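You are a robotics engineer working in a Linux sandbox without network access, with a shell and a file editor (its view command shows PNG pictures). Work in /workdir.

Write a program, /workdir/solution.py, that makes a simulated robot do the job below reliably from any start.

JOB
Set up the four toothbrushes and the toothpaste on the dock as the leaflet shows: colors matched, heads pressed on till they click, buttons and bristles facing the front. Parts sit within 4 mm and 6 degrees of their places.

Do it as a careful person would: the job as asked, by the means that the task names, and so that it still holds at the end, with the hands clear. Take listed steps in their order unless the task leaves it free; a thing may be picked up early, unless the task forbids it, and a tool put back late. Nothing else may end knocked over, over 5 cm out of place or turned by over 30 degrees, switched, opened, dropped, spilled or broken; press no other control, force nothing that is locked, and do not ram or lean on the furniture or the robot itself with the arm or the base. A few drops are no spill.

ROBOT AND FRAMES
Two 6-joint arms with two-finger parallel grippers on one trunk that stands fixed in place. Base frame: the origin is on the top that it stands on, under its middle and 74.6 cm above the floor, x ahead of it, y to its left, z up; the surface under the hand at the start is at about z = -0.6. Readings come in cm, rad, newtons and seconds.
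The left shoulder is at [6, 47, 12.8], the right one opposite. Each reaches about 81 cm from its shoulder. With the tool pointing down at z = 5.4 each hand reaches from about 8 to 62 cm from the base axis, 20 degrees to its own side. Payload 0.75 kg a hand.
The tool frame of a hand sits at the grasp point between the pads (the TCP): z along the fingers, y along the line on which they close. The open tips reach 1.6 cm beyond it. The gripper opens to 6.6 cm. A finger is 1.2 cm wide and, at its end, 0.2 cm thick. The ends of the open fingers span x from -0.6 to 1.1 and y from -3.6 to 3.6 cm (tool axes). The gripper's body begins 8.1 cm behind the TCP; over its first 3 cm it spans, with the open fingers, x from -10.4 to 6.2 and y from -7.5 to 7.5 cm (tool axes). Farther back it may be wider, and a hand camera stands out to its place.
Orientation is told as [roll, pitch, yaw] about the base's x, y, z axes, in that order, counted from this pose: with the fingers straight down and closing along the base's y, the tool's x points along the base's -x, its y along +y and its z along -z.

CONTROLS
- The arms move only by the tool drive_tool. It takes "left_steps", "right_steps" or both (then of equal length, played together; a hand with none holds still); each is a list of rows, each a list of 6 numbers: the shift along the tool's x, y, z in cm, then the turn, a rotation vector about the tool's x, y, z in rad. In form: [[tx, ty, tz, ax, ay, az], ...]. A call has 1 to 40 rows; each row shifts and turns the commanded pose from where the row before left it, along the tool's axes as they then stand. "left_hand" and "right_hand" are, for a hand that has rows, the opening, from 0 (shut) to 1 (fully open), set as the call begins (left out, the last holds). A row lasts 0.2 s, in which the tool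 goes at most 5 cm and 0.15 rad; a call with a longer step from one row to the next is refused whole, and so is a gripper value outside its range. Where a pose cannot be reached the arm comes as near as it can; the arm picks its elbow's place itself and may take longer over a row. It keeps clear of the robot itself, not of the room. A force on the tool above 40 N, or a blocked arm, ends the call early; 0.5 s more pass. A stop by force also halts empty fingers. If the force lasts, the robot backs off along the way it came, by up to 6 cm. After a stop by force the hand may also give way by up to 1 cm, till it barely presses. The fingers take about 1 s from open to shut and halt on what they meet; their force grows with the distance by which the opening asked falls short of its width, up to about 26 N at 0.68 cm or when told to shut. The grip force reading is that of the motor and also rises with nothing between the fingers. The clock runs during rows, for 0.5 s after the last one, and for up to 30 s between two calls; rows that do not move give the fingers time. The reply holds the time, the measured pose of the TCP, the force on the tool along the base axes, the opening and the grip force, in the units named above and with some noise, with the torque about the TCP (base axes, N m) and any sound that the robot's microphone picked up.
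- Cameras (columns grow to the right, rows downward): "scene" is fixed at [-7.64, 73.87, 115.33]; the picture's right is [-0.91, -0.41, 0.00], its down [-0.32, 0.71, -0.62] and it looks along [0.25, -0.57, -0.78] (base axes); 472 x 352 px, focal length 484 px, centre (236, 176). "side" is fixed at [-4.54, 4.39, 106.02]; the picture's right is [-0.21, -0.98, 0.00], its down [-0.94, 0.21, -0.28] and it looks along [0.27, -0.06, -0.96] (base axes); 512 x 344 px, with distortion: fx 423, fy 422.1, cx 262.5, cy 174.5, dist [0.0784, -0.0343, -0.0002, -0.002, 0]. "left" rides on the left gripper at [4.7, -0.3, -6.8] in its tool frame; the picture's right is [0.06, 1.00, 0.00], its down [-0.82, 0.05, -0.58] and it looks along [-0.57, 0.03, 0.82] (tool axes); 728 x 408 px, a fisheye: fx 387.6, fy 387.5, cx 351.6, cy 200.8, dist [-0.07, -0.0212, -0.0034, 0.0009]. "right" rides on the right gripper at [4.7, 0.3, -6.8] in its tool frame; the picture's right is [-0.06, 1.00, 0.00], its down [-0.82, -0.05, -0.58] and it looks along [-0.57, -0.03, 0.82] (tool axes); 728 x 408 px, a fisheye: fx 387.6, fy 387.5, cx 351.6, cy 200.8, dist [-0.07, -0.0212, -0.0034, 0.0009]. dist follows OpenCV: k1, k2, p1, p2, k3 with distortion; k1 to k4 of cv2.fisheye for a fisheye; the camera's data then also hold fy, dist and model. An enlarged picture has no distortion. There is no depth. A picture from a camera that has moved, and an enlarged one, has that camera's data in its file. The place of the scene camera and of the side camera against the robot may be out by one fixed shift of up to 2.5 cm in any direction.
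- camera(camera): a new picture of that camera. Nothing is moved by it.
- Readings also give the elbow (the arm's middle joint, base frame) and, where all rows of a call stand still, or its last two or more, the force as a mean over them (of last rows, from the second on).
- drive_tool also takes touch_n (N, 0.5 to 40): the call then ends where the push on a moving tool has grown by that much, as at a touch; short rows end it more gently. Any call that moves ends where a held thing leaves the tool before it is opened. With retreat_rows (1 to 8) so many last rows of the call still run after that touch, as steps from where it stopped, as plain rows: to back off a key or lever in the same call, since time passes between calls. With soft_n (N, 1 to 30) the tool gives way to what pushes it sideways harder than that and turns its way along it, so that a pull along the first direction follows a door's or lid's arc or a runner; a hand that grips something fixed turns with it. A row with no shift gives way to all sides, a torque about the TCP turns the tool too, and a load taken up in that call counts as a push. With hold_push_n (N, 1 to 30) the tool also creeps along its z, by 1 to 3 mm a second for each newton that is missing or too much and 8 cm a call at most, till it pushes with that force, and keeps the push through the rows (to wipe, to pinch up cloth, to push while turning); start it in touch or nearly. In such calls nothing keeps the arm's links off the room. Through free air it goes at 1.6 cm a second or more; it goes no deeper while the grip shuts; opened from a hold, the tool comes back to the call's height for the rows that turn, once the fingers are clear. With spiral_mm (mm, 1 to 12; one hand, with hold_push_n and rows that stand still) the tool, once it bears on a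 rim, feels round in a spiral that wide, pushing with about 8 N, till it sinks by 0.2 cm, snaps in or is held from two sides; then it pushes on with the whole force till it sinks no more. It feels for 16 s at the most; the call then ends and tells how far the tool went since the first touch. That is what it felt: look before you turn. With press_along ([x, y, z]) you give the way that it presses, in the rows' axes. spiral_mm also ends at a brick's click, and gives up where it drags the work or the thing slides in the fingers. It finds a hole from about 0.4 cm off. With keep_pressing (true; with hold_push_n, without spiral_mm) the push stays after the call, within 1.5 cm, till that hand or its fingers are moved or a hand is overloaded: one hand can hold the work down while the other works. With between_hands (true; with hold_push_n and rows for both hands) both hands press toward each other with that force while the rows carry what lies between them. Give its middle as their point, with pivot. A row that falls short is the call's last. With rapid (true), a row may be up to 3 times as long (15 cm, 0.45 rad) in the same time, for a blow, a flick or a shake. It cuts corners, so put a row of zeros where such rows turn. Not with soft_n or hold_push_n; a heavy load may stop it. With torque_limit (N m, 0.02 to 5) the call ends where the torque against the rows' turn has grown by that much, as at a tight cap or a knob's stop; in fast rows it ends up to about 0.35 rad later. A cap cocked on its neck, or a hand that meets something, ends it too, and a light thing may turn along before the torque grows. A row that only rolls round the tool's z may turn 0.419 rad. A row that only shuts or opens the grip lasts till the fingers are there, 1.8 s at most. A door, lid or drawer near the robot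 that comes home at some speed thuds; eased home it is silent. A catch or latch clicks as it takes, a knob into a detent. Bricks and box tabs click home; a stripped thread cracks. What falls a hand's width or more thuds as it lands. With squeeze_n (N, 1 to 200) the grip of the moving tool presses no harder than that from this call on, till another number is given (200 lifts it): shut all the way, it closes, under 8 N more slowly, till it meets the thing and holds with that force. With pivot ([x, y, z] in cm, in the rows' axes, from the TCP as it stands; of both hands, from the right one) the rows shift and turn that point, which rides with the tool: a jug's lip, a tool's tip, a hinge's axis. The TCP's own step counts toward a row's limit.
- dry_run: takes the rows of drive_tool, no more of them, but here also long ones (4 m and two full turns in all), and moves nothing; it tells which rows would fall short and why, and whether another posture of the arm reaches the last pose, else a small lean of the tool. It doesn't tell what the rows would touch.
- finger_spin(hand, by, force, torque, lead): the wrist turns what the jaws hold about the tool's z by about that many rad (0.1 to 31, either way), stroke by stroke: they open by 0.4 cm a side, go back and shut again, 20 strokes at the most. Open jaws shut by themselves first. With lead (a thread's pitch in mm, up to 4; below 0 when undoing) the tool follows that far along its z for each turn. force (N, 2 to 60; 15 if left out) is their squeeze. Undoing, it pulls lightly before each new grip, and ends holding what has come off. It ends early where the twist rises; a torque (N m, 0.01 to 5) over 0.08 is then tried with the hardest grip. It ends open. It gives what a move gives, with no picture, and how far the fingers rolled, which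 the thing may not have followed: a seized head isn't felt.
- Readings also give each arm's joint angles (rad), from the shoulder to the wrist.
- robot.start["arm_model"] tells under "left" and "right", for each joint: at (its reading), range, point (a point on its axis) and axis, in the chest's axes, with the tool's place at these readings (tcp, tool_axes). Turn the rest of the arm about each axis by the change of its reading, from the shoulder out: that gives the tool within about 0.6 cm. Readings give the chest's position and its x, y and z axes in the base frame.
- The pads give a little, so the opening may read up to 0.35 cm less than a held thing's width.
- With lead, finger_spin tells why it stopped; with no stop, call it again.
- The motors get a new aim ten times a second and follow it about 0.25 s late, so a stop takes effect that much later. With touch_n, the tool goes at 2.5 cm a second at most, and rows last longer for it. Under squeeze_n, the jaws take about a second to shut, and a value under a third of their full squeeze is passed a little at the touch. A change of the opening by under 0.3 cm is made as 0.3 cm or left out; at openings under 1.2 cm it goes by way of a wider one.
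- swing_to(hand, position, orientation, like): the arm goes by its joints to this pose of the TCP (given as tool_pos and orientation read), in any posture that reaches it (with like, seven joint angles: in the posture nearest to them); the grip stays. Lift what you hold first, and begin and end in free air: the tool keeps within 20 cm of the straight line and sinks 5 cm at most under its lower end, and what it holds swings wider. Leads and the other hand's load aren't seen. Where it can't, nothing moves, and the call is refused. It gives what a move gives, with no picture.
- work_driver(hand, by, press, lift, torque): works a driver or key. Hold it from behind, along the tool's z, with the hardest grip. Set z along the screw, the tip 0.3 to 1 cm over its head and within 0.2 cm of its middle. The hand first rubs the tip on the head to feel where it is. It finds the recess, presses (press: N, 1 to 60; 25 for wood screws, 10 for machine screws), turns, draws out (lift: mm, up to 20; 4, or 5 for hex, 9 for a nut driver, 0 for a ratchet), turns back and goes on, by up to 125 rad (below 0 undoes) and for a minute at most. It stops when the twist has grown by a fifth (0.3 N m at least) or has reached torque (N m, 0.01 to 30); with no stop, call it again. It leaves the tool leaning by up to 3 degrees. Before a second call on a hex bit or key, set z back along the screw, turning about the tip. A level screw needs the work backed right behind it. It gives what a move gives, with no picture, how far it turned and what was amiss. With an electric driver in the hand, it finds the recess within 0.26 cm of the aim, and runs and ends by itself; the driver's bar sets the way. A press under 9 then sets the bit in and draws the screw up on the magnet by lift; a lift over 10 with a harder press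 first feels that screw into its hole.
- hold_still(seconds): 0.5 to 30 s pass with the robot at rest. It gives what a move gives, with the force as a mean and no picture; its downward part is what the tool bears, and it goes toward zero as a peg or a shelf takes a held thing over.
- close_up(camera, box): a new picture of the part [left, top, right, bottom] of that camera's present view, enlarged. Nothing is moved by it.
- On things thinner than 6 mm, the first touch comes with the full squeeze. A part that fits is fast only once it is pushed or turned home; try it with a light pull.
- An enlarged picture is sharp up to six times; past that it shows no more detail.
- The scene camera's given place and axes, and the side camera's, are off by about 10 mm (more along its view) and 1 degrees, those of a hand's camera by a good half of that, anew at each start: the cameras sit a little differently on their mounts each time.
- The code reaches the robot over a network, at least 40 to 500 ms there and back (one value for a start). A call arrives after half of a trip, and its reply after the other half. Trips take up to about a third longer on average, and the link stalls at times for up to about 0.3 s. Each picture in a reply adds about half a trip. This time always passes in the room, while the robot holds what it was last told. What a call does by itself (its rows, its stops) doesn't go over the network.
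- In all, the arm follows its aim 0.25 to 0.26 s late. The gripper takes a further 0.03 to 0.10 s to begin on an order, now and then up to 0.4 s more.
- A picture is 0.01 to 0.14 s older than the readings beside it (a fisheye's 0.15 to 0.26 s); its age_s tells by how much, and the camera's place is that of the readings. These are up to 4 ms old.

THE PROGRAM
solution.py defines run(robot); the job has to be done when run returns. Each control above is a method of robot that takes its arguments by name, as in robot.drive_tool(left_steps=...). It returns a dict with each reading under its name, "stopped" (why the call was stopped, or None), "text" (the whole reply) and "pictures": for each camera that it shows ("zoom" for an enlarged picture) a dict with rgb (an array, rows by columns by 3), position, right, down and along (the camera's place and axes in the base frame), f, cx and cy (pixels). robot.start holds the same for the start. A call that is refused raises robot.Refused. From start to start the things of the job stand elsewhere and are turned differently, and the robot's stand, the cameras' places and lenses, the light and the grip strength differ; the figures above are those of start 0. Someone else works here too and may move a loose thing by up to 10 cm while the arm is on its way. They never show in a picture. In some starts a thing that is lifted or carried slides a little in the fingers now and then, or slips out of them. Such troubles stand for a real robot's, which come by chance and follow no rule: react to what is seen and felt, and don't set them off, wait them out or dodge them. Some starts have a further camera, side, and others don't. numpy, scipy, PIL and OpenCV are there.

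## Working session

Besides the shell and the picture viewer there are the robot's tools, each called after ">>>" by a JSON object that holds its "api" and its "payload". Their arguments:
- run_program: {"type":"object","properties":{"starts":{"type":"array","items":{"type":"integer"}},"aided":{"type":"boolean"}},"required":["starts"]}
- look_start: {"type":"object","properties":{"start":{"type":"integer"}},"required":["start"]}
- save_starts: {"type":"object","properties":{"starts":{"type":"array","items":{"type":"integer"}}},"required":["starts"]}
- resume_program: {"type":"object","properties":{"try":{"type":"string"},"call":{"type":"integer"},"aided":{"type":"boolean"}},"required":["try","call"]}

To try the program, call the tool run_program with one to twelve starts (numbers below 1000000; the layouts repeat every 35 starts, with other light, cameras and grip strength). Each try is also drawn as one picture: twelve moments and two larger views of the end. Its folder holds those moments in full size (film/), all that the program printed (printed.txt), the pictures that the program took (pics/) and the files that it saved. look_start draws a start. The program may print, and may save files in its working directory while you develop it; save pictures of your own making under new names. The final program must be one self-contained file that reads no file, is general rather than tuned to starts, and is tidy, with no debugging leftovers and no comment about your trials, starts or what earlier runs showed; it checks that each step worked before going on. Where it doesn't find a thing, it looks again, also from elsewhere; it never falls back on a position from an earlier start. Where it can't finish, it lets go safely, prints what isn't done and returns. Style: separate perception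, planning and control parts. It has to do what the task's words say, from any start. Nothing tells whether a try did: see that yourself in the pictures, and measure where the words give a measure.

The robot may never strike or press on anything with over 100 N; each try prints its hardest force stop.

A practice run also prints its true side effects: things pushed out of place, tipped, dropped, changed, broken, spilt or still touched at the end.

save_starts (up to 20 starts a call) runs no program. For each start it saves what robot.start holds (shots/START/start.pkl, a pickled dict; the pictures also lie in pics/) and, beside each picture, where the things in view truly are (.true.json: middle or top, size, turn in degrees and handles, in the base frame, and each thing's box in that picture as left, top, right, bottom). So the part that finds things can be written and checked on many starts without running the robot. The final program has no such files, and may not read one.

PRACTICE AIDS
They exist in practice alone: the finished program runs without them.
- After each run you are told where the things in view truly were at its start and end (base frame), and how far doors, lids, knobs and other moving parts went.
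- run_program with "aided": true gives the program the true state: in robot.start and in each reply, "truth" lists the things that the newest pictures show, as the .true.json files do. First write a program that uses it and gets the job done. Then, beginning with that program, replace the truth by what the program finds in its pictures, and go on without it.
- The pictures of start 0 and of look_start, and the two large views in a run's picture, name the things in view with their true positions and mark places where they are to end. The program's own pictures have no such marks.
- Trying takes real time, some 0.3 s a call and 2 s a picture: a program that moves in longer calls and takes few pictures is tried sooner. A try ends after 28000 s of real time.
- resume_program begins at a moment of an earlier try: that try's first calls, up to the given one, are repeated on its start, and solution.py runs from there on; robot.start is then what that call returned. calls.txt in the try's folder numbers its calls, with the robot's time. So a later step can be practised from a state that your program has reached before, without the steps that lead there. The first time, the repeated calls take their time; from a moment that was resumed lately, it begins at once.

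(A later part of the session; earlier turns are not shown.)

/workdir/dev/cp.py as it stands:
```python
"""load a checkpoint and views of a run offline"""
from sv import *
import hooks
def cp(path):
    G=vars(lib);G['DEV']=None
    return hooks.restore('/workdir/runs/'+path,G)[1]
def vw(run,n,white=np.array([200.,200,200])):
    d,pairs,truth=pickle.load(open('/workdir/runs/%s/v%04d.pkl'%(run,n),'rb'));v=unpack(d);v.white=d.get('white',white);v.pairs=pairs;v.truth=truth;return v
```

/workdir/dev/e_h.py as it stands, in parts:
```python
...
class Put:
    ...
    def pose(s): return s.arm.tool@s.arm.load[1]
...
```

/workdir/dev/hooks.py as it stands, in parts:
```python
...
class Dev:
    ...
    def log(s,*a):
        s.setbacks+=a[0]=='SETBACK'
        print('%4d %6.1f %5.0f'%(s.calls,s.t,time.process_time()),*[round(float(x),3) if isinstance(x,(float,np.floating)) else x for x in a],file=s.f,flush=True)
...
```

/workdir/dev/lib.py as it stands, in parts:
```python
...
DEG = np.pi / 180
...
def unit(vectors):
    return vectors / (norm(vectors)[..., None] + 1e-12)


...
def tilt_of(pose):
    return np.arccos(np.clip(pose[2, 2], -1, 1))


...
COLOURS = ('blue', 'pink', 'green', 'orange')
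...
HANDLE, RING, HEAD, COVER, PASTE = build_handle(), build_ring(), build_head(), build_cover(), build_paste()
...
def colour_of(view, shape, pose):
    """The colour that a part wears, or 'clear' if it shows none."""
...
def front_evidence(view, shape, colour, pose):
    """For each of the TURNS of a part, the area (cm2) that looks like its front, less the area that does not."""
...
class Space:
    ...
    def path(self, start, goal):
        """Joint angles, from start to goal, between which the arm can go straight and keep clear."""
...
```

>>> {"api": "run_program", "payload": {"starts": [131,132,133,134,135,136,137,138,139,140,141,142]}}

```text
start 131: the program ran to its end; ended at 1846 s after 976 calls; force stops 0; side effects: none; picture: runs/054_start131/film.png
truly, at the start (base frame, cm): charging dock middle [29.3, 13.1, 1.9], turned 90.0 degrees; toothbrush handle middle [23.4, 42.1, 7.3], turned -62.0 degrees; marker ring middle [30.8, -27.1, 1.5], turned -90.0 degrees; head cover middle [49.6, -1.2, 4.0], turned -116.0 degrees; toothbrush handle middle [19.6, 27.2, 7.3], turned -130.0 degrees; marker ring middle [30.8, -16.1, 1.5], turned -90.0 degrees; head cover middle [14.9, 10.9, 4.0], turned 89.0 degrees; toothbrush handle middle [45.1, 33.6, 7.3], turned -118.0 degrees; marker ring middle [30.8, -32.6, 1.5], turned -90.0 degrees; head cover middle [11.4, -14.3, 4.0], turned 77.0 degrees; toothbrush handle middle [50.4, 29.6, 7.3], turned -65.0 degrees; marker ring middle [30.8, -21.6, 1.5], turned -90.0 degrees; head cover middle [49.3, -22.7, 4.0], turned 51.0 degrees; toothpaste dispenser middle [45.7, 9.0, 6.9], turned 13.0 degrees; brush head middle [25.3, -21.6, 4.4], turned -90.0 degrees; brush head middle [25.8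, -30.9, 1.3], turned -132.0 degrees
truly, at the end (base frame, cm): charging dock middle [29.3, 13.1, 1.9], turned 90.0 degrees; toothbrush handle middle [29.4, 0.6, 8.7], turned 90.0 degrees; marker ring middle [29.4, 0.6, 13.7], turned -132.0 degrees; head cover middle [29.3, 6.6, 18.3], turned 177.0 degrees; toothbrush handle middle [29.2, 6.6, 8.7], turned 90.0 degrees; marker ring middle [29.2, 6.6, 13.7], turned 158.0 degrees; head cover middle [29.3, 0.5, 18.3], turned 69.0 degrees; toothbrush handle middle [29.3, 12.7, 8.7], turned 89.0 degrees; marker ring middle [29.3, 12.6, 13.7], turned -171.0 degrees; head cover middle [29.2, 18.6, 18.3], turned 155.0 degrees; toothbrush handle middle [29.3, 18.6, 8.7], turned 92.0 degrees; marker ring middle [29.3, 18.6, 13.7], turned -139.0 degrees; head cover middle [29.3, 12.7, 18.3], turned 9.0 degrees; toothpaste dispenser middle [29.2, 25.3, 8.3], turned -7.0 degrees; brush head middle [29.4, 0.6, 17.9], turned 89.0 degrees; brush head middle [29.2, 6.6, 17.9], turned 89.0 degrees
Trying anew: no posture serves
blue: button -1 deg, bristles -1 deg, clicked
pink: button -1 deg, bristles -2 deg, clicked
green: button -3 deg, bristles -3 deg, clicked
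orange: button +3 deg, bristles +3 deg, clicked
All parts are in their places.

start 132: the program ran to its end; ended at 1611 s after 884 calls; force stops 0; side effects: none; picture: runs/054_start132/film.png
truly, at the start (base frame, cm): charging dock middle [28.8, -1.7, 2.1], turned 103.0 degrees; toothbrush handle middle [19.4, 26.4, 7.5], turned -92.0 degrees; marker ring middle [38.3, -32.8, 1.7], turned -75.0 degrees; head cover middle [60.0, -20.1, 4.2], turned -33.0 degrees; toothbrush handle middle [9.1, 19.5, 7.5], turned -56.0 degrees; marker ring middle [35.5, -22.1, 1.7], turned -75.0 degrees; head cover middle [14.1, -4.9, 4.2], turned 4.0 degrees; toothbrush handle middle [19.8, 32.4, 7.5], turned -80.0 degrees; marker ring middle [39.7, -38.1, 1.7], turned -75.0 degrees; head cover middle [40.5, 2.1, 4.2], turned 151.0 degrees; toothbrush handle middle [26.1, 28.5, 7.5], turned -55.0 degrees; marker ring middle [36.9, -27.5, 1.7], turned -75.0 degrees; head cover middle [45.9, -49.6, 4.2], turned -108.0 degrees; toothpaste dispenser middle [36.9, 23.9, 7.1], turned 17.0 degrees; brush head middle [30.5, -24.7, 1.5], turned -137.0 degrees; brush head middle [34.4, -39.5, 4.6], turned -75.0 degrees
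truly, at the end (base frame, cm): charging dock middle [28.8, -1.7, 2.1], turned 103.0 degrees; toothbrush handle middle [31.6, -13.9, 8.9], turned 102.0 degrees; marker ring middle [31.6, -13.8, 13.9], turned -104.0 degrees; head cover middle [27.5, 3.8, 18.5], turned -63.0 degrees; toothbrush handle middle [30.3, -8.1, 8.9], turned 104.0 degrees; marker ring middle [30.3, -8.0, 13.9], turned -102.0 degrees; head cover middle [30.3, -8.1, 18.5], turned 1.0 degrees; toothbrush handle middle [29.0, -2.2, 8.9], turned 104.0 degrees; marker ring middle [29.0, -2.2, 13.9], turned -102.0 degrees; head cover middle [31.7, -13.8, 18.5], turned 152.0 degrees; toothbrush handle middle [27.6, 3.7, 8.9], turned 103.0 degrees; marker ring middle [27.6, 3.7, 13.9], turned 177.0 degrees; head cover middle [29.0, -2.3, 18.5], turned -156.0 degrees; toothpaste dispenser middle [26.2, 10.3, 8.5], turned -150.0 degrees; brush head middle [31.6, -13.9, 18.1], turned 103.0 degrees; brush head middle [30.3, -8.1, 18.1], turned 105.0 degrees
blue: button -1 deg, bristles -0 deg, clicked
pink: button +1 deg, bristles +1 deg, clicked
green: button +0 deg, bristles -2 deg, clicked
orange: button +0 deg, bristles -1 deg, clicked
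All parts are in their places.

start 133: the program ran to its end; ended at 2780 s after 1540 calls; force stops 0; side effects: none; picture: runs/054_start133/film.png
truly, at the start (base frame, cm): charging dock middle [34.5, 1.4, 2.0], turned -101.0 degrees; toothbrush handle middle [24.2, 26.7, 7.4], turned -129.0 degrees; marker ring middle [26.3, -30.5, 1.7], turned -101.0 degrees; head cover middle [27.9, 12.8, 4.1], turned -14.0 degrees; toothbrush handle middle [32.7, 23.0, 7.4], turned -113.0 degrees; marker ring middle [28.3, -19.7, 1.7], turned -101.0 degrees; head cover middle [40.4, -13.8, 4.1], turned -11.0 degrees; toothbrush handle middle [53.9, 33.4, 7.4], turned -123.0 degrees; marker ring middle [25.2, -35.9, 1.7], turned -101.0 degrees; head cover middle [12.3, -9.5, 4.1], turned -156.0 degrees; toothbrush handle middle [45.5, 14.9, 7.4], turned -78.0 degrees; marker ring middle [27.3, -25.1, 1.7], turned -101.0 degrees; head cover middle [40.3, -23.4, 4.1], turned -117.0 degrees; toothpaste dispenser middle [17.3, 20.6, 7.0], turned -163.0 degrees; brush head middle [21.1, -25.2, 1.5], turned -175.0 degrees; brush head middle [19.8, -34.9, 4.5], turned -101.0 degrees
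truly, at the end (base frame, cm): charging dock middle [34.5, 1.3, 2.0], turned -101.0 degrees; toothbrush handle middle [37.0, 13.6, 8.8], turned -102.0 degrees; marker ring middle [37.0, 13.6, 13.9], turned -154.0 degrees; head cover middle [27.9, 12.8, 4.1], turned -14.0 degrees; toothbrush handle middle [35.8, 7.7, 8.8], turned -2.0 degrees; marker ring middle [35.8, 7.7, 13.9], turned 85.0 degrees; head cover middle [40.4, -13.8, 4.1], turned -11.0 degrees; toothbrush handle middle [34.6, 1.9, 8.8], turned -101.0 degrees; marker ring middle [34.6, 1.9, 13.9], turned -131.0 degrees; head cover middle [12.3, -9.5, 4.1], turned -156.0 degrees; toothbrush handle middle [33.4, -4.0, 8.8], turned -113.0 degrees; marker ring middle [33.4, -4.0, 13.9], turned -100.0 degrees; head cover middle [40.3, -23.4, 4.1], turned -117.0 degrees; toothpaste dispenser middle [17.3, 20.6, 7.0], turned -163.0 degrees; brush head middle [37.0, 13.6, 18.0], turned -103.0 degrees; brush head middle [33.3, -4.1, 18.6], turned 152.0 degrees
Trying anew: no posture serves
Trying anew: the right arm was stopped: stopped in row 3 (right hand): the held thing left the tool; the commanded pose is now the measured one
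Trying anew: no posture serves
Trying anew: the right arm cannot go straight there
Trying anew: no posture serves
Giving up: Stuck('the orange head could not be seated')
blue: button -1 deg, bristles -1 deg, clicked
green: button -0 deg, bristles +0 deg, clicked
Not done: pink head, orange head, clear cover, clear cover, clear cover, clear cover, teal toothpaste

start 134: the program ran to its end; ended at 1661 s after 934 calls; force stops 0; side effects: none; picture: runs/054_start134/film.png
truly, at the start (base frame, cm): charging dock middle [21.4, 4.5, 1.3], turned -19.0 degrees; toothbrush handle middle [19.2, 32.7, 6.7], turned -69.0 degrees; marker ring middle [37.8, -31.5, 0.9], turned -77.0 degrees; head cover middle [39.6, -46.3, 3.4], turned -159.0 degrees; toothbrush handle middle [22.0, 21.2, 6.7], turned -74.0 degrees; marker ring middle [35.3, -20.8, 0.9], turned -77.0 degrees; head cover middle [20.4, -12.9, 3.4], turned 12.0 degrees; toothbrush handle middle [36.3, 37.0, 6.7], turned -47.0 degrees; marker ring middle [39.0, -36.8, 0.9], turned -77.0 degrees; head cover middle [16.8, -39.5, 3.4], turned 79.0 degrees; toothbrush handle middle [31.7, 33.1, 6.7], turned -72.0 degrees; marker ring middle [36.6, -26.1, 0.9], turned -77.0 degrees; head cover middle [26.7, -11.3, 3.4], turned -3.0 degrees; toothpaste dispenser middle [40.0, 28.8, 6.3], turned -156.0 degrees; brush head middle [27.8, -23.3, 0.4], turned -179.0 degrees; brush head middle [33.7, -38.1, 3.8], turned -77.0 degrees
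truly, at the end (base frame, cm): charging dock middle [21.4, 4.5, 1.3], turned -19.0 degrees; toothbrush handle middle [9.6, 8.6, 8.1], turned -21.0 degrees; marker ring middle [9.6, 8.6, 13.1], turned 103.0 degrees; head cover middle [20.9, 4.8, 17.7], turned -156.0 degrees; toothbrush handle middle [15.3, 6.7, 8.1], turned -20.0 degrees; marker ring middle [15.3, 6.7, 13.1], turned -45.0 degrees; head cover middle [9.6, 8.7, 17.7], turned -29.0 degrees; toothbrush handle middle [20.9, 4.7, 8.1], turned -21.0 degrees; marker ring middle [20.9, 4.7, 13.1], turned 133.0 degrees; head cover middle [26.7, 2.7, 17.7], turned -60.0 degrees; toothbrush handle middle [26.6, 2.7, 8.1], turned -20.0 degrees; marker ring middle [26.6, 2.7, 13.1], turned -96.0 degrees; head cover middle [15.3, 6.8, 17.7], turned -63.0 degrees; toothpaste dispenser middle [33.0, 0.6, 7.7], turned 25.0 degrees; brush head middle [9.6, 8.6, 17.3], turned -19.0 degrees; brush head middle [15.3, 6.7, 17.3], turned -19.0 degrees
Trying anew: something is in the way of the fingers
Trying anew: the orange head is not where it was
blue: button +0 deg, bristles +1 deg, clicked
pink: button -0 deg, bristles -1 deg, clicked
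green: button -3 deg, bristles -2 deg, clicked
orange: button -1 deg, bristles -0 deg, clicked
All parts are in their places.

start 135: the program ran to its end; ended at 1969 s after 1000 calls; force stops 0; side effects: none; picture: runs/054_start135/film.png
truly, at the start (base frame, cm): charging dock middle [34.2, 2.6, 1.6], turned -96.0 degrees; toothbrush handle middle [24.3, 29.8, 7.0], turned -90.0 degrees; marker ring middle [25.8, -31.0, 1.3], turned -93.0 degrees; head cover middle [40.6, -11.8, 3.7], turned -1.0 degrees; toothbrush handle middle [29.2, 24.3, 7.0], turned -100.0 degrees; marker ring middle [26.3, -20.0, 1.3], turned -93.0 degrees; head cover middle [19.3, 0.5, 3.7], turned 48.0 degrees; toothbrush handle middle [53.2, 31.8, 7.0], turned -73.0 degrees; marker ring middle [25.5, -36.5, 1.3], turned -93.0 degrees; head cover middle [41.9, -24.0, 3.7], turned 21.0 degrees; toothbrush handle middle [35.7, 28.2, 7.0], turned -132.0 degrees; marker ring middle [26.1, -25.5, 1.3], turned -93.0 degrees; head cover middle [42.6, -35.2, 3.7], turned -35.0 degrees; toothpaste dispenser middle [21.7, 16.4, 6.6], turned 41.0 degrees; brush head middle [21.8, -25.8, 1.1], turned 108.0 degrees; brush head middle [18.7, -42.4, 0.7], turned -61.0 degrees
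truly, at the end (base frame, cm): charging dock middle [34.2, 2.6, 1.6], turned -96.0 degrees; toothbrush handle middle [35.5, 15.1, 8.4], turned -95.0 degrees; marker ring middle [35.4, 15.1, 13.5], turned -149.0 degrees; head cover middle [35.5, 15.1, 18.0], turned -130.0 degrees; toothbrush handle middle [34.9, 9.2, 8.4], turned -96.0 degrees; marker ring middle [34.8, 9.2, 13.5], turned -169.0 degrees; head cover middle [34.8, 9.1, 18.0], turned 51.0 degrees; toothbrush handle middle [34.2, 3.2, 8.4], turned -95.0 degrees; marker ring middle [34.3, 3.2, 13.5], turned -178.0 degrees; head cover middle [34.2, 3.2, 18.0], turned 59.0 degrees; toothbrush handle middle [33.6, -2.8, 8.4], turned -96.0 degrees; marker ring middle [33.6, -2.8, 13.5], turned 149.0 degrees; head cover middle [33.7, -2.8, 18.0], turned -41.0 degrees; toothpaste dispenser middle [33.0, -9.5, 8.0], turned 65.0 degrees; brush head middle [35.5, 15.1, 17.6], turned -96.0 degrees; brush head middle [34.9, 9.2, 17.6], turned -97.0 degrees
Trying anew: the clear cover has moved
blue: button -0 deg, bristles -0 deg, clicked
pink: button -1 deg, bristles -1 deg, clicked
green: button -0 deg, bristles -1 deg, clicked
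orange: button -1 deg, bristles -1 deg, clicked
All parts are in their places.

start 136: the program ran to its end; ended at 1876 s after 928 calls; force stops 0; side effects: none; picture: runs/054_start136/film.png
truly, at the start (base frame, cm): charging dock middle [34.0, 15.8, 1.1], turned -78.0 degrees; toothbrush handle middle [18.0, 27.0, 6.5], turned -81.0 degrees; marker ring middle [37.7, -21.5, 0.8], turned -64.0 degrees; head cover middle [48.8, -4.7, 3.2], turned -126.0 degrees; toothbrush handle middle [25.3, 35.7, 6.5], turned -104.0 degrees; marker ring middle [32.9, -11.6, 0.8], turned -64.0 degrees; head cover middle [43.7, 8.5, 3.2], turned -82.0 degrees; toothbrush handle middle [30.7, 46.6, 6.5], turned -108.0 degrees; marker ring middle [40.1, -26.4, 0.8], turned -64.0 degrees; head cover middle [26.1, 1.2, 3.2], turned 55.0 degrees; toothbrush handle middle [41.0, 27.9, 6.5], turned -88.0 degrees; marker ring middle [35.3, -16.5, 0.8], turned -64.0 degrees; head cover middle [50.4, 1.7, 3.2], turned -88.0 degrees; toothpaste dispenser middle [9.8, 13.8, 6.1], turned -117.0 degrees; brush head middle [27.7, -12.7, 0.5], turned 113.0 degrees; brush head middle [35.2, -28.8, 3.6], turned -64.0 degrees
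truly, at the end (base frame, cm): charging dock middle [34.0, 15.8, 1.1], turned -78.0 degrees; toothbrush handle middle [31.6, 28.0, 7.9], turned -77.0 degrees; marker ring middle [31.6, 28.1, 13.0], turned -33.0 degrees; head cover middle [32.8, 22.1, 17.5], turned -111.0 degrees; toothbrush handle middle [32.7, 22.2, 7.9], turned -78.0 degrees; marker ring middle [32.7, 22.2, 13.0], turned -3.0 degrees; head cover middle [33.9, 16.2, 17.5], turned -34.0 degrees; toothbrush handle middle [33.9, 16.3, 7.9], turned -77.0 degrees; marker ring middle [34.0, 16.3, 13.0], turned -154.0 degrees; head cover middle [31.6, 28.1, 17.5], turned 37.0 degrees; toothbrush handle middle [35.1, 10.4, 7.9], turned -78.0 degrees; marker ring middle [35.1, 10.4, 13.0], turned 34.0 degrees; head cover middle [35.1, 10.5, 17.5], turned -48.0 degrees; toothpaste dispenser middle [36.5, 3.9, 7.5], turned -136.0 degrees; brush head middle [31.6, 28.0, 17.1], turned -77.0 degrees; brush head middle [32.7, 22.2, 17.2], turned -78.0 degrees
blue: button +1 deg, bristles +2 deg, clicked
pink: button +0 deg, bristles -0 deg, clicked
green: button +1 deg, bristles +0 deg, clicked
orange: button -1 deg, bristles -1 deg, clicked
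All parts are in their places.

start 137: the program ran to its end; ended at 2000 s after 993 calls; force stops 0; side effects: none; picture: runs/054_start137/film.png
truly, at the start (base frame, cm): charging dock middle [31.9, 12.0, 1.5], turned -140.0 degrees; toothbrush handle middle [27.2, 40.8, 6.9], turned -61.0 degrees; marker ring middle [31.1, -28.1, 1.1], turned -93.0 degrees; head cover middle [16.7, -17.1, 3.6], turned 24.0 degrees; toothbrush handle middle [33.0, 30.7, 6.9], turned -118.0 degrees; marker ring middle [31.6, -17.1, 1.1], turned -93.0 degrees; head cover middle [45.8, -26.5, 3.6], turned -146.0 degrees; toothbrush handle middle [45.3, 42.2, 6.9], turned -82.0 degrees; marker ring middle [30.8, -33.6, 1.1], turned -93.0 degrees; head cover middle [48.9, -9.3, 3.6], turned 21.0 degrees; toothbrush handle middle [52.8, 30.9, 6.9], turned -59.0 degrees; marker ring middle [31.4, -22.6, 1.1], turned -93.0 degrees; head cover middle [5.5, -32.7, 3.6], turned -86.0 degrees; toothpaste dispenser middle [23.6, 33.3, 6.5], turned -57.0 degrees; brush head middle [25.9, -22.3, 4.0], turned -93.0 degrees; brush head middle [25.4, -33.3, 4.0], turned -93.0 degrees
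truly, at the end (base frame, cm): charging dock middle [31.9, 12.0, 1.5], turned -140.0 degrees; toothbrush handle middle [41.5, 20.1, 8.3], turned -139.0 degrees; marker ring middle [41.5, 20.2, 13.3], turned -29.0 degrees; head cover middle [36.8, 16.3, 17.9], turned 67.0 degrees; toothbrush handle middle [36.9, 16.3, 8.3], turned -139.0 degrees; marker ring middle [36.9, 16.3, 13.3], turned -111.0 degrees; head cover middle [41.5, 20.1, 17.9], turned 137.0 degrees; toothbrush handle middle [32.3, 12.4, 8.3], turned -137.0 degrees; marker ring middle [32.3, 12.5, 13.3], turned -89.0 degrees; head cover middle [27.7, 8.6, 17.9], turned 84.0 degrees; toothbrush handle middle [27.6, 8.5, 8.3], turned -140.0 degrees; marker ring middle [27.6, 8.6, 13.3], turned -164.0 degrees; head cover middle [32.2, 12.4, 17.9], turned -173.0 degrees; toothpaste dispenser middle [22.6, 4.2, 7.9], turned 54.0 degrees; brush head middle [41.5, 20.1, 17.5], turned -137.0 degrees; brush head middle [36.9, 16.3, 17.5], turned -139.0 degrees
Trying anew: the left arm was stopped: stopped in row 5 (left hand): the held thing left the tool; the commanded pose is now the measured one
blue: button +1 deg, bristles +3 deg, clicked
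pink: button +1 deg, bristles +1 deg, clicked
green: button +3 deg, bristles +0 deg, clicked
orange: button +1 deg, bristles +1 deg, clicked
All parts are in their places.

start 138: the program ran to its end; ended at 1630 s after 873 calls; force stops 0; side effects: none; picture: runs/054_start138/film.png
truly, at the start (base frame, cm): charging dock middle [34.6, 4.0, 1.2], turned -95.0 degrees; toothbrush handle middle [17.6, 28.4, 6.6], turned -67.0 degrees; marker ring middle [28.7, -35.7, 0.8], turned -102.0 degrees; head cover middle [44.5, -11.3, 3.3], turned 100.0 degrees; toothbrush handle middle [22.3, 17.6, 6.6], turned -82.0 degrees; marker ring middle [31.1, -24.9, 0.8], turned -102.0 degrees; head cover middle [20.1, -3.4, 3.3], turned 165.0 degrees; toothbrush handle middle [30.8, 36.0, 6.6], turned -122.0 degrees; marker ring middle [27.6, -41.1, 0.8], turned -102.0 degrees; head cover middle [10.2, -8.3, 3.3], turned 9.0 degrees; toothbrush handle middle [28.1, 24.8, 6.6], turned -127.0 degrees; marker ring middle [29.9, -30.3, 0.8], turned -102.0 degrees; head cover middle [50.1, -34.9, 3.3], turned -17.0 degrees; toothpaste dispenser middle [51.5, 27.9, 6.2], turned -157.0 degrees; brush head middle [25.1, -20.5, 0.3], turned 171.0 degrees; brush head middle [22.0, -38.2, 0.6], turned -129.0 degrees
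truly, at the end (base frame, cm): charging dock middle [34.6, 4.0, 1.2], turned -95.0 degrees; toothbrush handle middle [35.6, 16.4, 8.0], turned -94.0 degrees; marker ring middle [35.6, 16.4, 13.0], turned -159.0 degrees; head cover middle [34.1, -1.4, 17.6], turned 72.0 degrees; toothbrush handle middle [35.1, 10.5, 8.0], turned -94.0 degrees; marker ring middle [35.1, 10.5, 13.0], turned 2.0 degrees; head cover middle [35.6, 16.5, 17.6], turned -146.0 degrees; toothbrush handle middle [34.6, 4.6, 8.0], turned -95.0 degrees; marker ring middle [34.6, 4.6, 13.0], turned -163.0 degrees; head cover middle [35.2, 10.5, 17.6], turned 82.0 degrees; toothbrush handle middle [34.1, -1.4, 8.0], turned -94.0 degrees; marker ring middle [34.1, -1.4, 13.0], turned -119.0 degrees; head cover middle [34.6, 4.5, 17.6], turned -104.0 degrees; toothpaste dispenser middle [33.6, -8.2, 7.6], turned -73.0 degrees; brush head middle [35.6, 16.4, 17.2], turned -95.0 degrees; brush head middle [35.1, 10.5, 17.2], turned -93.0 degrees
blue: button +0 deg, bristles +1 deg, clicked
pink: button +0 deg, bristles +1 deg, clicked
green: button -2 deg, bristles -1 deg, clicked
orange: button -0 deg, bristles -0 deg, clicked
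All parts are in their places.

start 139: the program ran to its end; ended at 2373 s after 1069 calls; force stops 0; side effects: none; picture: runs/054_start139/film.png
truly, at the start (base frame, cm): charging dock middle [30.1, 7.9, 1.9], turned 96.0 degrees; toothbrush handle middle [11.9, 32.3, 7.3], turned -84.0 degrees; marker ring middle [36.9, -32.8, 1.5], turned -86.0 degrees; head cover middle [41.4, 15.4, 4.0], turned -112.0 degrees; toothbrush handle middle [15.4, 27.0, 7.3], turned -56.0 degrees; marker ring middle [36.3, -21.8, 1.5], turned -86.0 degrees; head cover middle [41.4, -8.1, 4.0], turned 101.0 degrees; toothbrush handle middle [21.8, 30.8, 7.3], turned -91.0 degrees; marker ring middle [37.3, -38.3, 1.5], turned -86.0 degrees; head cover middle [53.8, -25.9, 4.0], turned -37.0 degrees; toothbrush handle middle [27.6, 29.0, 7.3], turned -115.0 degrees; marker ring middle [36.6, -27.3, 1.5], turned -86.0 degrees; head cover middle [10.2, -26.6, 4.0], turned 151.0 degrees; toothpaste dispenser middle [49.2, 26.6, 6.9], turned 115.0 degrees; brush head middle [31.1, -27.7, 4.4], turned -86.0 degrees; brush head middle [32.9, -41.6, 1.0], turned -27.0 degrees
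truly, at the end (base frame, cm): charging dock middle [30.1, 7.9, 1.9], turned 96.0 degrees; toothbrush handle middle [31.3, -4.5, 8.7], turned 96.0 degrees; marker ring middle [31.4, -4.4, 13.7], turned -90.0 degrees; head cover middle [30.7, 1.5, 18.3], turned -99.0 degrees; toothbrush handle middle [30.8, 1.4, 8.7], turned 95.0 degrees; marker ring middle [30.8, 1.4, 13.7], turned -21.0 degrees; head cover middle [31.4, -4.4, 18.3], turned 51.0 degrees; toothbrush handle middle [30.2, 7.5, 8.7], turned 93.0 degrees; marker ring middle [30.2, 7.5, 13.7], turned -114.0 degrees; head cover middle [29.5, 13.4, 18.3], turned -121.0 degrees; toothbrush handle middle [29.6, 13.4, 8.7], turned 95.0 degrees; marker ring middle [29.6, 13.4, 13.7], turned 159.0 degrees; head cover middle [30.2, 7.4, 18.3], turned -114.0 degrees; toothpaste dispenser middle [28.9, 20.1, 8.3], turned 90.0 degrees; brush head middle [31.3, -4.5, 17.9], turned 95.0 degrees; brush head middle [30.8, 1.4, 17.9], turned 96.0 degrees
Trying anew: no posture serves
blue: button +0 deg, bristles -1 deg, clicked
pink: button -0 deg, bristles +1 deg, clicked
green: button -2 deg, bristles -1 deg, clicked
orange: button -2 deg, bristles -2 deg, clicked
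All parts are in their places.

start 140: the program ran to its end; ended at 1615 s after 876 calls; force stops 0; side effects: none; picture: runs/054_start140/film.png
truly, at the start (base frame, cm): charging dock middle [31.5, 2.5, 1.8], turned -102.0 degrees; toothbrush handle middle [16.7, 20.8, 7.2], turned -98.0 degrees; marker ring middle [29.2, -30.6, 1.5], turned -90.0 degrees; head cover middle [43.3, -22.2, 3.9], turned 163.0 degrees; toothbrush handle middle [25.1, 27.3, 7.2], turned -61.0 degrees; marker ring middle [29.1, -19.6, 1.5], turned -90.0 degrees; head cover middle [30.1, -45.7, 3.9], turned -96.0 degrees; toothbrush handle middle [38.7, 41.4, 7.2], turned -101.0 degrees; marker ring middle [29.2, -36.1, 1.5], turned -90.0 degrees; head cover middle [7.4, -30.9, 3.9], turned -145.0 degrees; toothbrush handle middle [25.4, 33.6, 7.2], turned -94.0 degrees; marker ring middle [29.2, -25.1, 1.5], turned -90.0 degrees; head cover middle [17.6, -5.9, 3.9], turned 34.0 degrees; toothpaste dispenser middle [36.5, 28.1, 6.8], turned -177.0 degrees; brush head middle [21.8, -24.8, 1.0], turned -77.0 degrees; brush head middle [23.7, -36.2, 4.3], turned -90.0 degrees
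truly, at the end (base frame, cm): charging dock middle [31.5, 2.5, 1.8], turned -102.0 degrees; toothbrush handle middle [34.1, 14.8, 8.6], turned -102.0 degrees; marker ring middle [34.1, 14.8, 13.7], turned -171.0 degrees; head cover middle [31.6, 2.9, 18.2], turned 32.0 degrees; toothbrush handle middle [32.9, 8.8, 8.6], turned -100.0 degrees; marker ring middle [32.8, 8.9, 13.7], turned -161.0 degrees; head cover middle [30.4, -2.9, 18.2], turned 61.0 degrees; toothbrush handle middle [31.6, 3.0, 8.6], turned -102.0 degrees; marker ring middle [31.5, 3.0, 13.7], turned -172.0 degrees; head cover middle [32.9, 8.8, 18.2], turned -86.0 degrees; toothbrush handle middle [30.4, -2.9, 8.6], turned -101.0 degrees; marker ring middle [30.3, -2.9, 13.7], turned -121.0 degrees; head cover middle [34.1, 14.8, 18.2], turned 113.0 degrees; toothpaste dispenser middle [29.1, -9.5, 8.2], turned 47.0 degrees; brush head middle [34.1, 14.8, 17.8], turned -101.0 degrees; brush head middle [32.9, 8.8, 17.9], turned -102.0 degrees
Trying anew: the teal toothpaste does not sit well in the fingers
Trying anew: the teal toothpaste does not sit well in the fingers
Trying anew: the teal toothpaste does not sit well in the fingers
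blue: button -1 deg, bristles +0 deg, clicked
pink: button +0 deg, bristles -0 deg, clicked
green: button -1 deg, bristles -1 deg, clicked
orange: button -1 deg, bristles -0 deg, clicked
All parts are in their places.

start 141: the program ran to its end; ended at 1562 s after 932 calls; force stops 0; side effects: none; picture: runs/054_start141/film.png
truly, at the start (base frame, cm): charging dock middle [33.5, 3.6, 1.8], turned -82.0 degrees; toothbrush handle middle [22.3, 33.5, 7.2], turned -112.0 degrees; marker ring middle [37.2, -30.5, 1.4], turned -82.0 degrees; head cover middle [20.0, -7.3, 3.9], turned 3.0 degrees; toothbrush handle middle [29.7, 23.2, 7.2], turned -77.0 degrees; marker ring middle [35.7, -19.6, 1.4], turned -82.0 degrees; head cover middle [54.6, -38.6, 3.9], turned -155.0 degrees; toothbrush handle middle [32.8, 38.6, 7.2], turned -78.0 degrees; marker ring middle [37.9, -35.9, 1.4], turned -82.0 degrees; head cover middle [53.3, -20.7, 3.9], turned 103.0 degrees; toothbrush handle middle [39.8, 31.4, 7.2], turned -98.0 degrees; marker ring middle [36.4, -25.0, 1.4], turned -82.0 degrees; head cover middle [46.9, -44.4, 3.9], turned 5.0 degrees; toothpaste dispenser middle [38.0, 39.3, 6.8], turned 86.0 degrees; brush head middle [29.5, -17.5, 0.9], turned -32.0 degrees; brush head middle [32.5, -36.7, 4.3], turned -82.0 degrees
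truly, at the end (base frame, cm): charging dock middle [33.5, 3.6, 1.8], turned -82.0 degrees; toothbrush handle middle [31.7, 16.0, 8.6], turned -83.0 degrees; marker ring middle [31.7, 15.9, 13.6], turned 14.0 degrees; head cover middle [31.7, 16.0, 18.2], turned 57.0 degrees; toothbrush handle middle [32.6, 10.1, 8.6], turned -85.0 degrees; marker ring middle [32.5, 10.0, 13.6], turned -121.0 degrees; head cover middle [34.3, -1.9, 18.2], turned -166.0 degrees; toothbrush handle middle [33.4, 4.0, 8.6], turned -82.0 degrees; marker ring middle [33.4, 4.0, 13.6], turned 68.0 degrees; head cover middle [32.6, 10.1, 18.2], turned 153.0 degrees; toothbrush handle middle [34.3, -1.9, 8.6], turned -81.0 degrees; marker ring middle [34.3, -1.9, 13.6], turned -172.0 degrees; head cover middle [33.3, 4.0, 18.2], turned -32.0 degrees; toothpaste dispenser middle [35.2, -8.5, 8.2], turned 175.0 degrees; brush head middle [31.7, 16.0, 17.8], turned -83.0 degrees; brush head middle [32.6, 10.1, 17.8], turned -83.0 degrees
Trying anew: the green head does not go on
blue: button -1 deg, bristles -0 deg, clicked
pink: button -3 deg, bristles -1 deg, clicked
green: button -0 deg, bristles -2 deg, clicked
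orange: button +1 deg, bristles +2 deg, clicked
All parts are in their places.

start 142: the program ran to its end; ended at 1553 s after 939 calls; force stops 0; side effects: none; picture: runs/054_start142/film.png
truly, at the start (base frame, cm): charging dock middle [33.1, 7.0, 1.3], turned -49.0 degrees; toothbrush handle middle [19.4, 25.6, 6.7], turned -56.0 degrees; marker ring middle [32.2, -31.0, 0.9], turned -90.0 degrees; head cover middle [16.5, -32.6, 3.4], turned -74.0 degrees; toothbrush handle middle [13.6, 21.7, 6.7], turned -119.0 degrees; marker ring middle [32.2, -20.0, 0.9], turned -90.0 degrees; head cover middle [36.0, -46.0, 3.4], turned 147.0 degrees; toothbrush handle middle [21.2, 32.0, 6.7], turned -120.0 degrees; marker ring middle [32.2, -36.5, 0.9], turned -90.0 degrees; head cover middle [13.5, -19.7, 3.4], turned -153.0 degrees; toothbrush handle middle [39.1, 25.9, 6.7], turned -52.0 degrees; marker ring middle [32.2, -25.5, 0.9], turned -90.0 degrees; head cover middle [41.4, -15.6, 3.4], turned 154.0 degrees; toothpaste dispenser middle [47.2, 30.2, 6.3], turned 23.0 degrees; brush head middle [26.7, -25.5, 3.8], turned -90.0 degrees; brush head middle [25.1, -35.2, 0.7], turned -12.0 degrees
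truly, at the end (base frame, cm): charging dock middle [33.1, 7.0, 1.3], turned -49.0 degrees; toothbrush handle middle [24.9, 16.4, 8.1], turned -49.0 degrees; marker ring middle [24.9, 16.4, 13.1], turned -179.0 degrees; head cover middle [36.6, 2.8, 17.7], turned 48.0 degrees; toothbrush handle middle [28.9, 11.9, 8.1], turned -49.0 degrees; marker ring middle [28.9, 11.9, 13.1], turned 38.0 degrees; head cover middle [28.9, 11.9, 17.7], turned 116.0 degrees; toothbrush handle middle [32.7, 7.4, 8.1], turned -50.0 degrees; marker ring middle [32.7, 7.3, 13.1], turned 90.0 degrees; head cover middle [24.9, 16.4, 17.7], turned 179.0 degrees; toothbrush handle middle [36.6, 2.8, 8.1], turned -50.0 degrees; marker ring middle [36.6, 2.8, 13.1], turned -139.0 degrees; head cover middle [32.7, 7.4, 17.7], turned -138.0 degrees; toothpaste dispenser middle [41.0, -2.2, 7.7], turned -17.0 degrees; brush head middle [24.9, 16.4, 17.3], turned -51.0 degrees; brush head middle [28.9, 11.9, 17.3], turned -50.0 degrees
blue: button +1 deg, bristles -1 deg, clicked
pink: button +1 deg, bristles +0 deg, clicked
green: button -1 deg, bristles +2 deg, clicked
orange: button -0 deg, bristles +1 deg, clicked
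All parts are in their places.
```

View /workdir/runs/054_start133/film.png

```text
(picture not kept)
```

```bash
cd /workdir; ls runs/054_start133 runs/054_start133/film; ls runs/054_start133/pics | wc -l; ls runs/054_start133/pics | head -5; head -5 runs/054_start133/calls.txt | cut -c1-250; grep -n "left the tool" runs/054_start133/calls.txt | cut -c1-250; cat dev/pm.py
```

```text
runs/054_start133:
calls.txt
film
film.png
pics
printed.txt
solution.py

runs/054_start133/film:
00_0s.png
01_57s.png
02_150s.png
03_244s.png
04_384s.png
05_599s.png
06_916s.png
07_1136s.png
08_1406s.png
09_1749s.png
10_2394s.png
11_2780s.png
1216
000_left.json
000_left.png
000_right.json
000_right.png
000_scene.json
1 0.8 s swing_to
2 1.6 s drive_tool
3 3.8 s drive_tool
4 4.6 s swing_to
5 5.3 s drive_tool
"""pm.py RUN from to [cols] [size] [step]: montage of the program's own pictures"""
import glob,cv2,numpy as np,sys
def pics(run): return sorted((int(p.split('/')[-1].split('_')[0]),p) for p in glob.glob(f'/workdir/runs/{run}/pics/*_zoom.png'))
def sheet(files,cols=8,size=200,out='/workdir/view/a.png'):
    ims=[]
    for n,p in files:
        im=cv2.imread(p);k=size/max(im.shape[:2]);im=cv2.resize(im,None,fx=k,fy=k,interpolation=cv2.INTER_AREA);c=np.zeros((size+2,size+2,3),np.uint8);c[:im.shape[0],:im.shape[1]]=im
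        cv2.putText(c,str(n),(3,14),0,.5,(0,0,0),3);cv2.putText(c,str(n),(3,14),0,.5,(0,255,255),1);ims.append(c)
    ims+=[0*ims[0]]*(-len(ims)%cols)
    cv2.imwrite(out,np.vstack([np.hstack(ims[i:i+cols]) for i in range(0,len(ims),cols)]))
if __name__=='__main__':
    a=[int(x) for x in sys.argv[2:]]+[8,200,1][len(sys.argv)-4:]
    sheet([f for f in pics(sys.argv[1]) if a[0]<=f[0]<=a[1]][::a[4]],a[2],a[3])
```

```bash
cd /workdir/dev && python3 pm.py 054_start133 0 130 10 160; cat replay.py | head -40
```

```text
"""replay.py RUN colour from to: recalibrate from a final-build run's pictures; measure a brush in each picture"""
import sys; sys.path.insert(0,'/workdir/dev')
from cp import *
import json,glob,os
from pm import pics
def picture(p):
    d=json.load(open(p[:-4]+'.json'));d['rgb']=cv2.imread(p)[:,:,::-1].copy();return d
class R:
    Refused=KeyboardInterrupt
def calibrated(run):
    cache=f'/workdir/runs/{run}/recal.pkl'
    no=int(run.split('start')[1])
    r=R();r.start=pickle.load(open(f'/workdir/shots/{no}/start.pkl','rb'))
    lib.LOG=lib.SHOW=lambda *a:None
    class DEV: compare=save=lambda *a:''
    lib.DEV=DEV
    j=lib.Job(r)
    if os.path.exists(cache):
        d=pickle.load(open(cache,'rb'));j.scene.dock.pose=d['dock']
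        for k,a in j.arms.items(): a.true,a.white[:]=d[k]
        return j
    it=iter(pics(run))
    j.face_dock=lambda *a:None
    for a in j.arms.values(): a.width=6.6;a.look=lambda *x,a=a,**k:view_of(a,next(it)[1])
    j.calibrate()
    pickle.dump(dict(dock=j.scene.dock.pose,**{k:(a.true,a.white) for k,a in j.arms.items()}),open(cache,'wb'))
    return j
def view_of(a,p,width=6.6):
    pic=picture(p);a.q=a.nominal.angles(read_camera(pic)@inverse(a.nominal.mount))
    v=View(pic,a.true.camera(a.q),a.white)
    for c in finger_hulls(width): v.paint(v.free,apply(a.tool,c),0,.008*v.f)
    return v
def which(j,p,target):
    best=None
    for a in j.arms.values():
        pic=json.load(open(p[:-4]+'.json'));T=read_camera(pic)@inverse(a.nominal.mount);q=a.nominal.angles(T)
        if not np.isfinite(q).all(): continue
        yield a
if __name__=='__main__':
    run,colour,lo,hi=sys.argv[1],sys.argv[2],int(sys.argv[3]),int(sys.argv[4])
```

View /workdir/view/a.png

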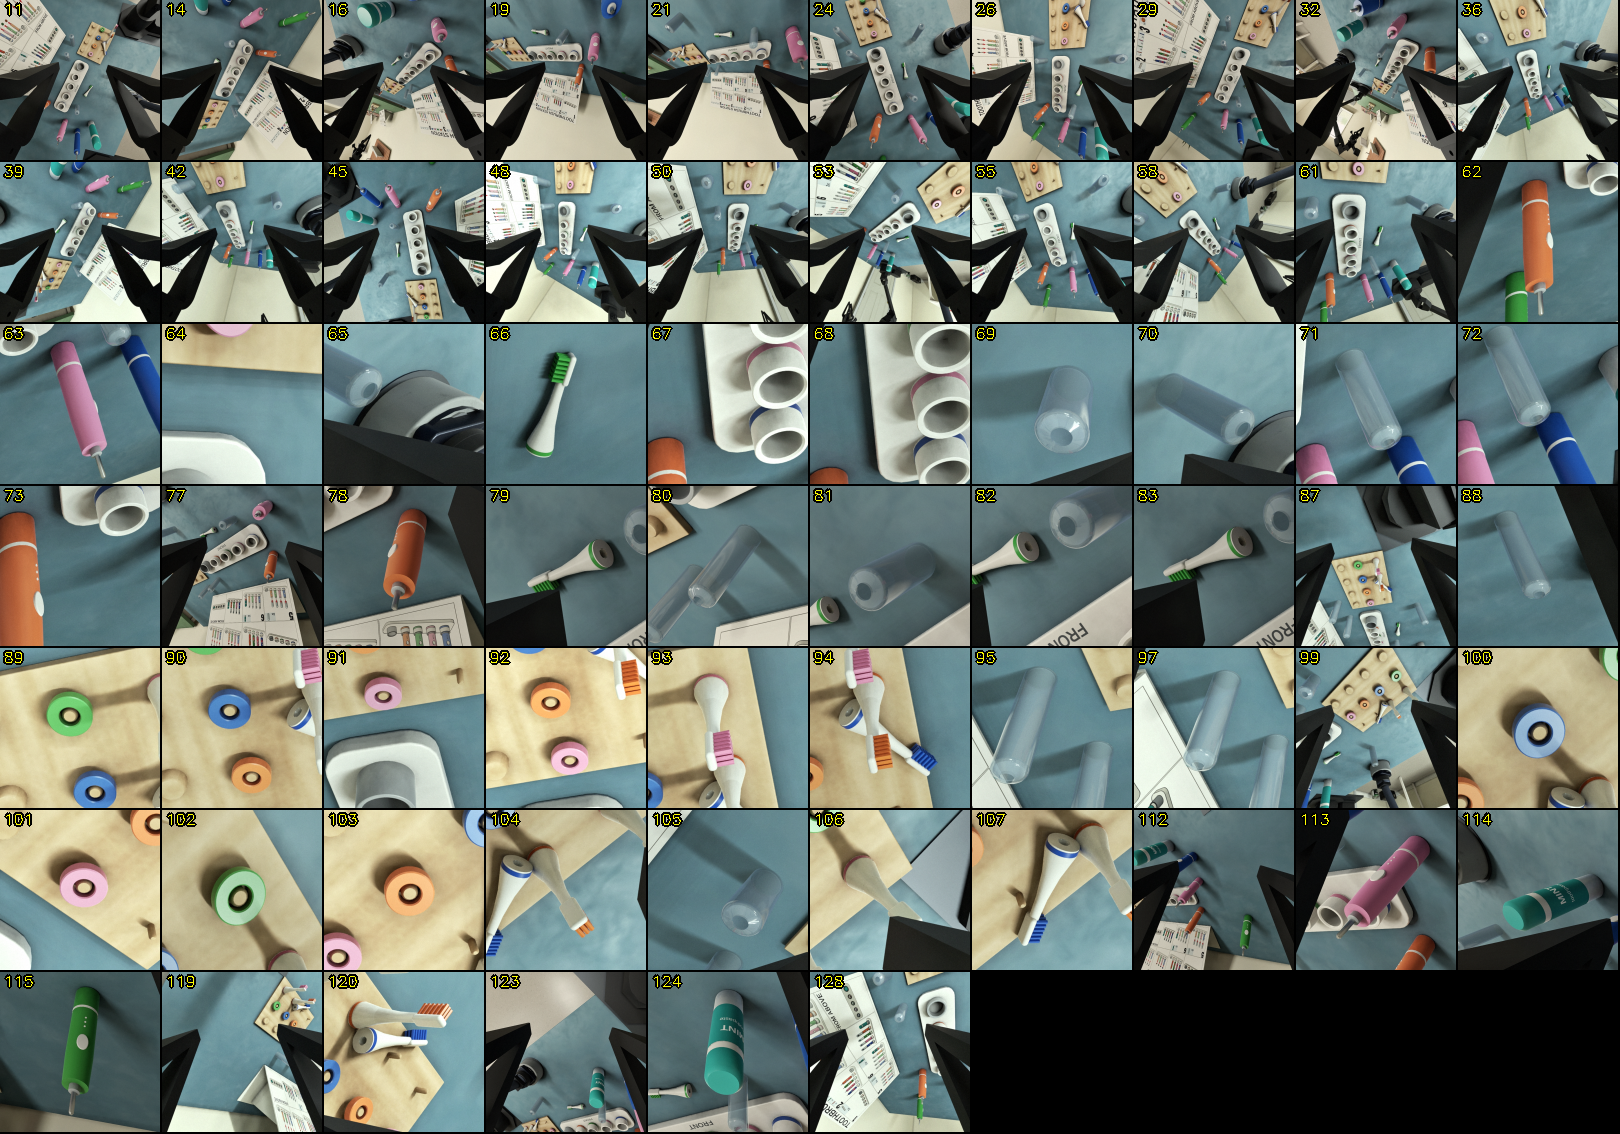

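```bash
cd /workdir/dev && cat > /tmp/t5.py <<'E'
import sys; sys.path.insert(0,'/workdir/dev')
from cp import *
import re,glob,os,collections
res=[]
for d in sorted(glob.glob('/workdir/runs/0[345]*_start*/log.txt')):
    run=d.split('/')[-2];L=open(d).read().splitlines()
    for a in L:
        m=re.match(r'\s*(\d+) .* confirm (\w+) (\w+) ([\d.]+) ([\d.]+)',a)
        if m and float(m[4])>.55 and float(m[5])>.5 and os.path.exists('/workdir/runs/%s/v%04d.pkl'%(run,int(m[1]))):
            try: v=vw(run,int(m[1]))
            except Exception as e: continue
            shape={s.name:s for s in (HANDLE,RING,HEAD,COVER,PASTE)}[m[3]];pose=v.pairs[0][1]
            ev=[front_evidence(v,HEAD,c,pose).max() for c in COLOURS] if shape is HEAD else None
            res.append((run,int(m[1]),m[2],m[3],colour_of(v,shape,pose),ev,tilt_of(pose),unit(v.eye-pose[:3,3])@pose[:3,2]))
pickle.dump(res,open('/tmp/col.pkl','wb'))
c=collections.Counter((r[3],r[2],r[4]) for r in res)
for k in sorted(c): print(k,c[k])
print('heads')
for r in res:
    if r[3]=='head' and (r[2]!=r[4] or (max(r[5])>.1 and COLOURS[np.argmax(r[5])]!=r[2])): print(r[:5],np.round(r[5],2),round(r[6]/DEG),round(r[7],2))
print(sum(max(r[5])<.25 for r in res if r[3]=='head'))
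E
timeout 570 python3 /tmp/t5.py
```

```text
('cover', 'clear', 'clear') 288
('cover', 'clear', 'teal') 1
('handle', 'blue', 'blue') 77
('handle', 'blue', 'pink') 1
('handle', 'green', 'green') 71
('handle', 'green', 'pink') 1
('handle', 'green', 'teal') 1
('handle', 'orange', 'orange') 73
('handle', 'orange', 'pink') 1
('handle', 'pink', 'blue') 1
('handle', 'pink', 'pink') 72
('head', 'blue', 'blue') 67
('head', 'blue', 'clear') 4
('head', 'blue', 'orange') 1
('head', 'green', 'green') 77
('head', 'green', 'orange') 1
('head', 'orange', 'orange') 78
('head', 'pink', 'clear') 1
('head', 'pink', 'pink') 75
('ring', 'blue', 'blue') 78
('ring', 'green', 'clear') 1
('ring', 'green', 'green') 71
('ring', 'orange', 'orange') 73
('ring', 'pink', 'clear') 3
('ring', 'pink', 'pink') 68
('toothpaste', 'teal', 'teal') 72
heads
('037_start4', 117, 'blue', 'head', 'clear') [0.65 0.   0.   0.  ] 2 0.31
('037_start6', 89, 'blue', 'head', 'clear') [ 0.56 -0.51 -0.51 -0.43] 95 -0.66
('039_start39', 65, 'blue', 'head', 'orange') [ 1.33 -0.34 -0.34 -0.34] 0 0.74
('039_start9', 74, 'blue', 'head', 'clear') [-0.01 -0.08 -0.08 -0.08] 97 0.41
('040_start11', 83, 'blue', 'head', 'clear') [0.49 0.   0.   0.  ] 0 0.79
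('040_start16', 85, 'pink', 'head', 'clear') [-1.01 -0.32 -1.01 -1.01] 100 -0.93
('045_start22', 102, 'pink', 'head', 'pink') [-0.8  -0.76 -0.8   0.23] 94 -0.7
('045_start23', 89, 'pink', 'head', 'pink') [-0.22 -0.16  0.59 -0.22] 94 -0.28
('046_start44', 760, 'green', 'head', 'orange') [0.   0.   2.22 0.  ] 92 0.31
27
```

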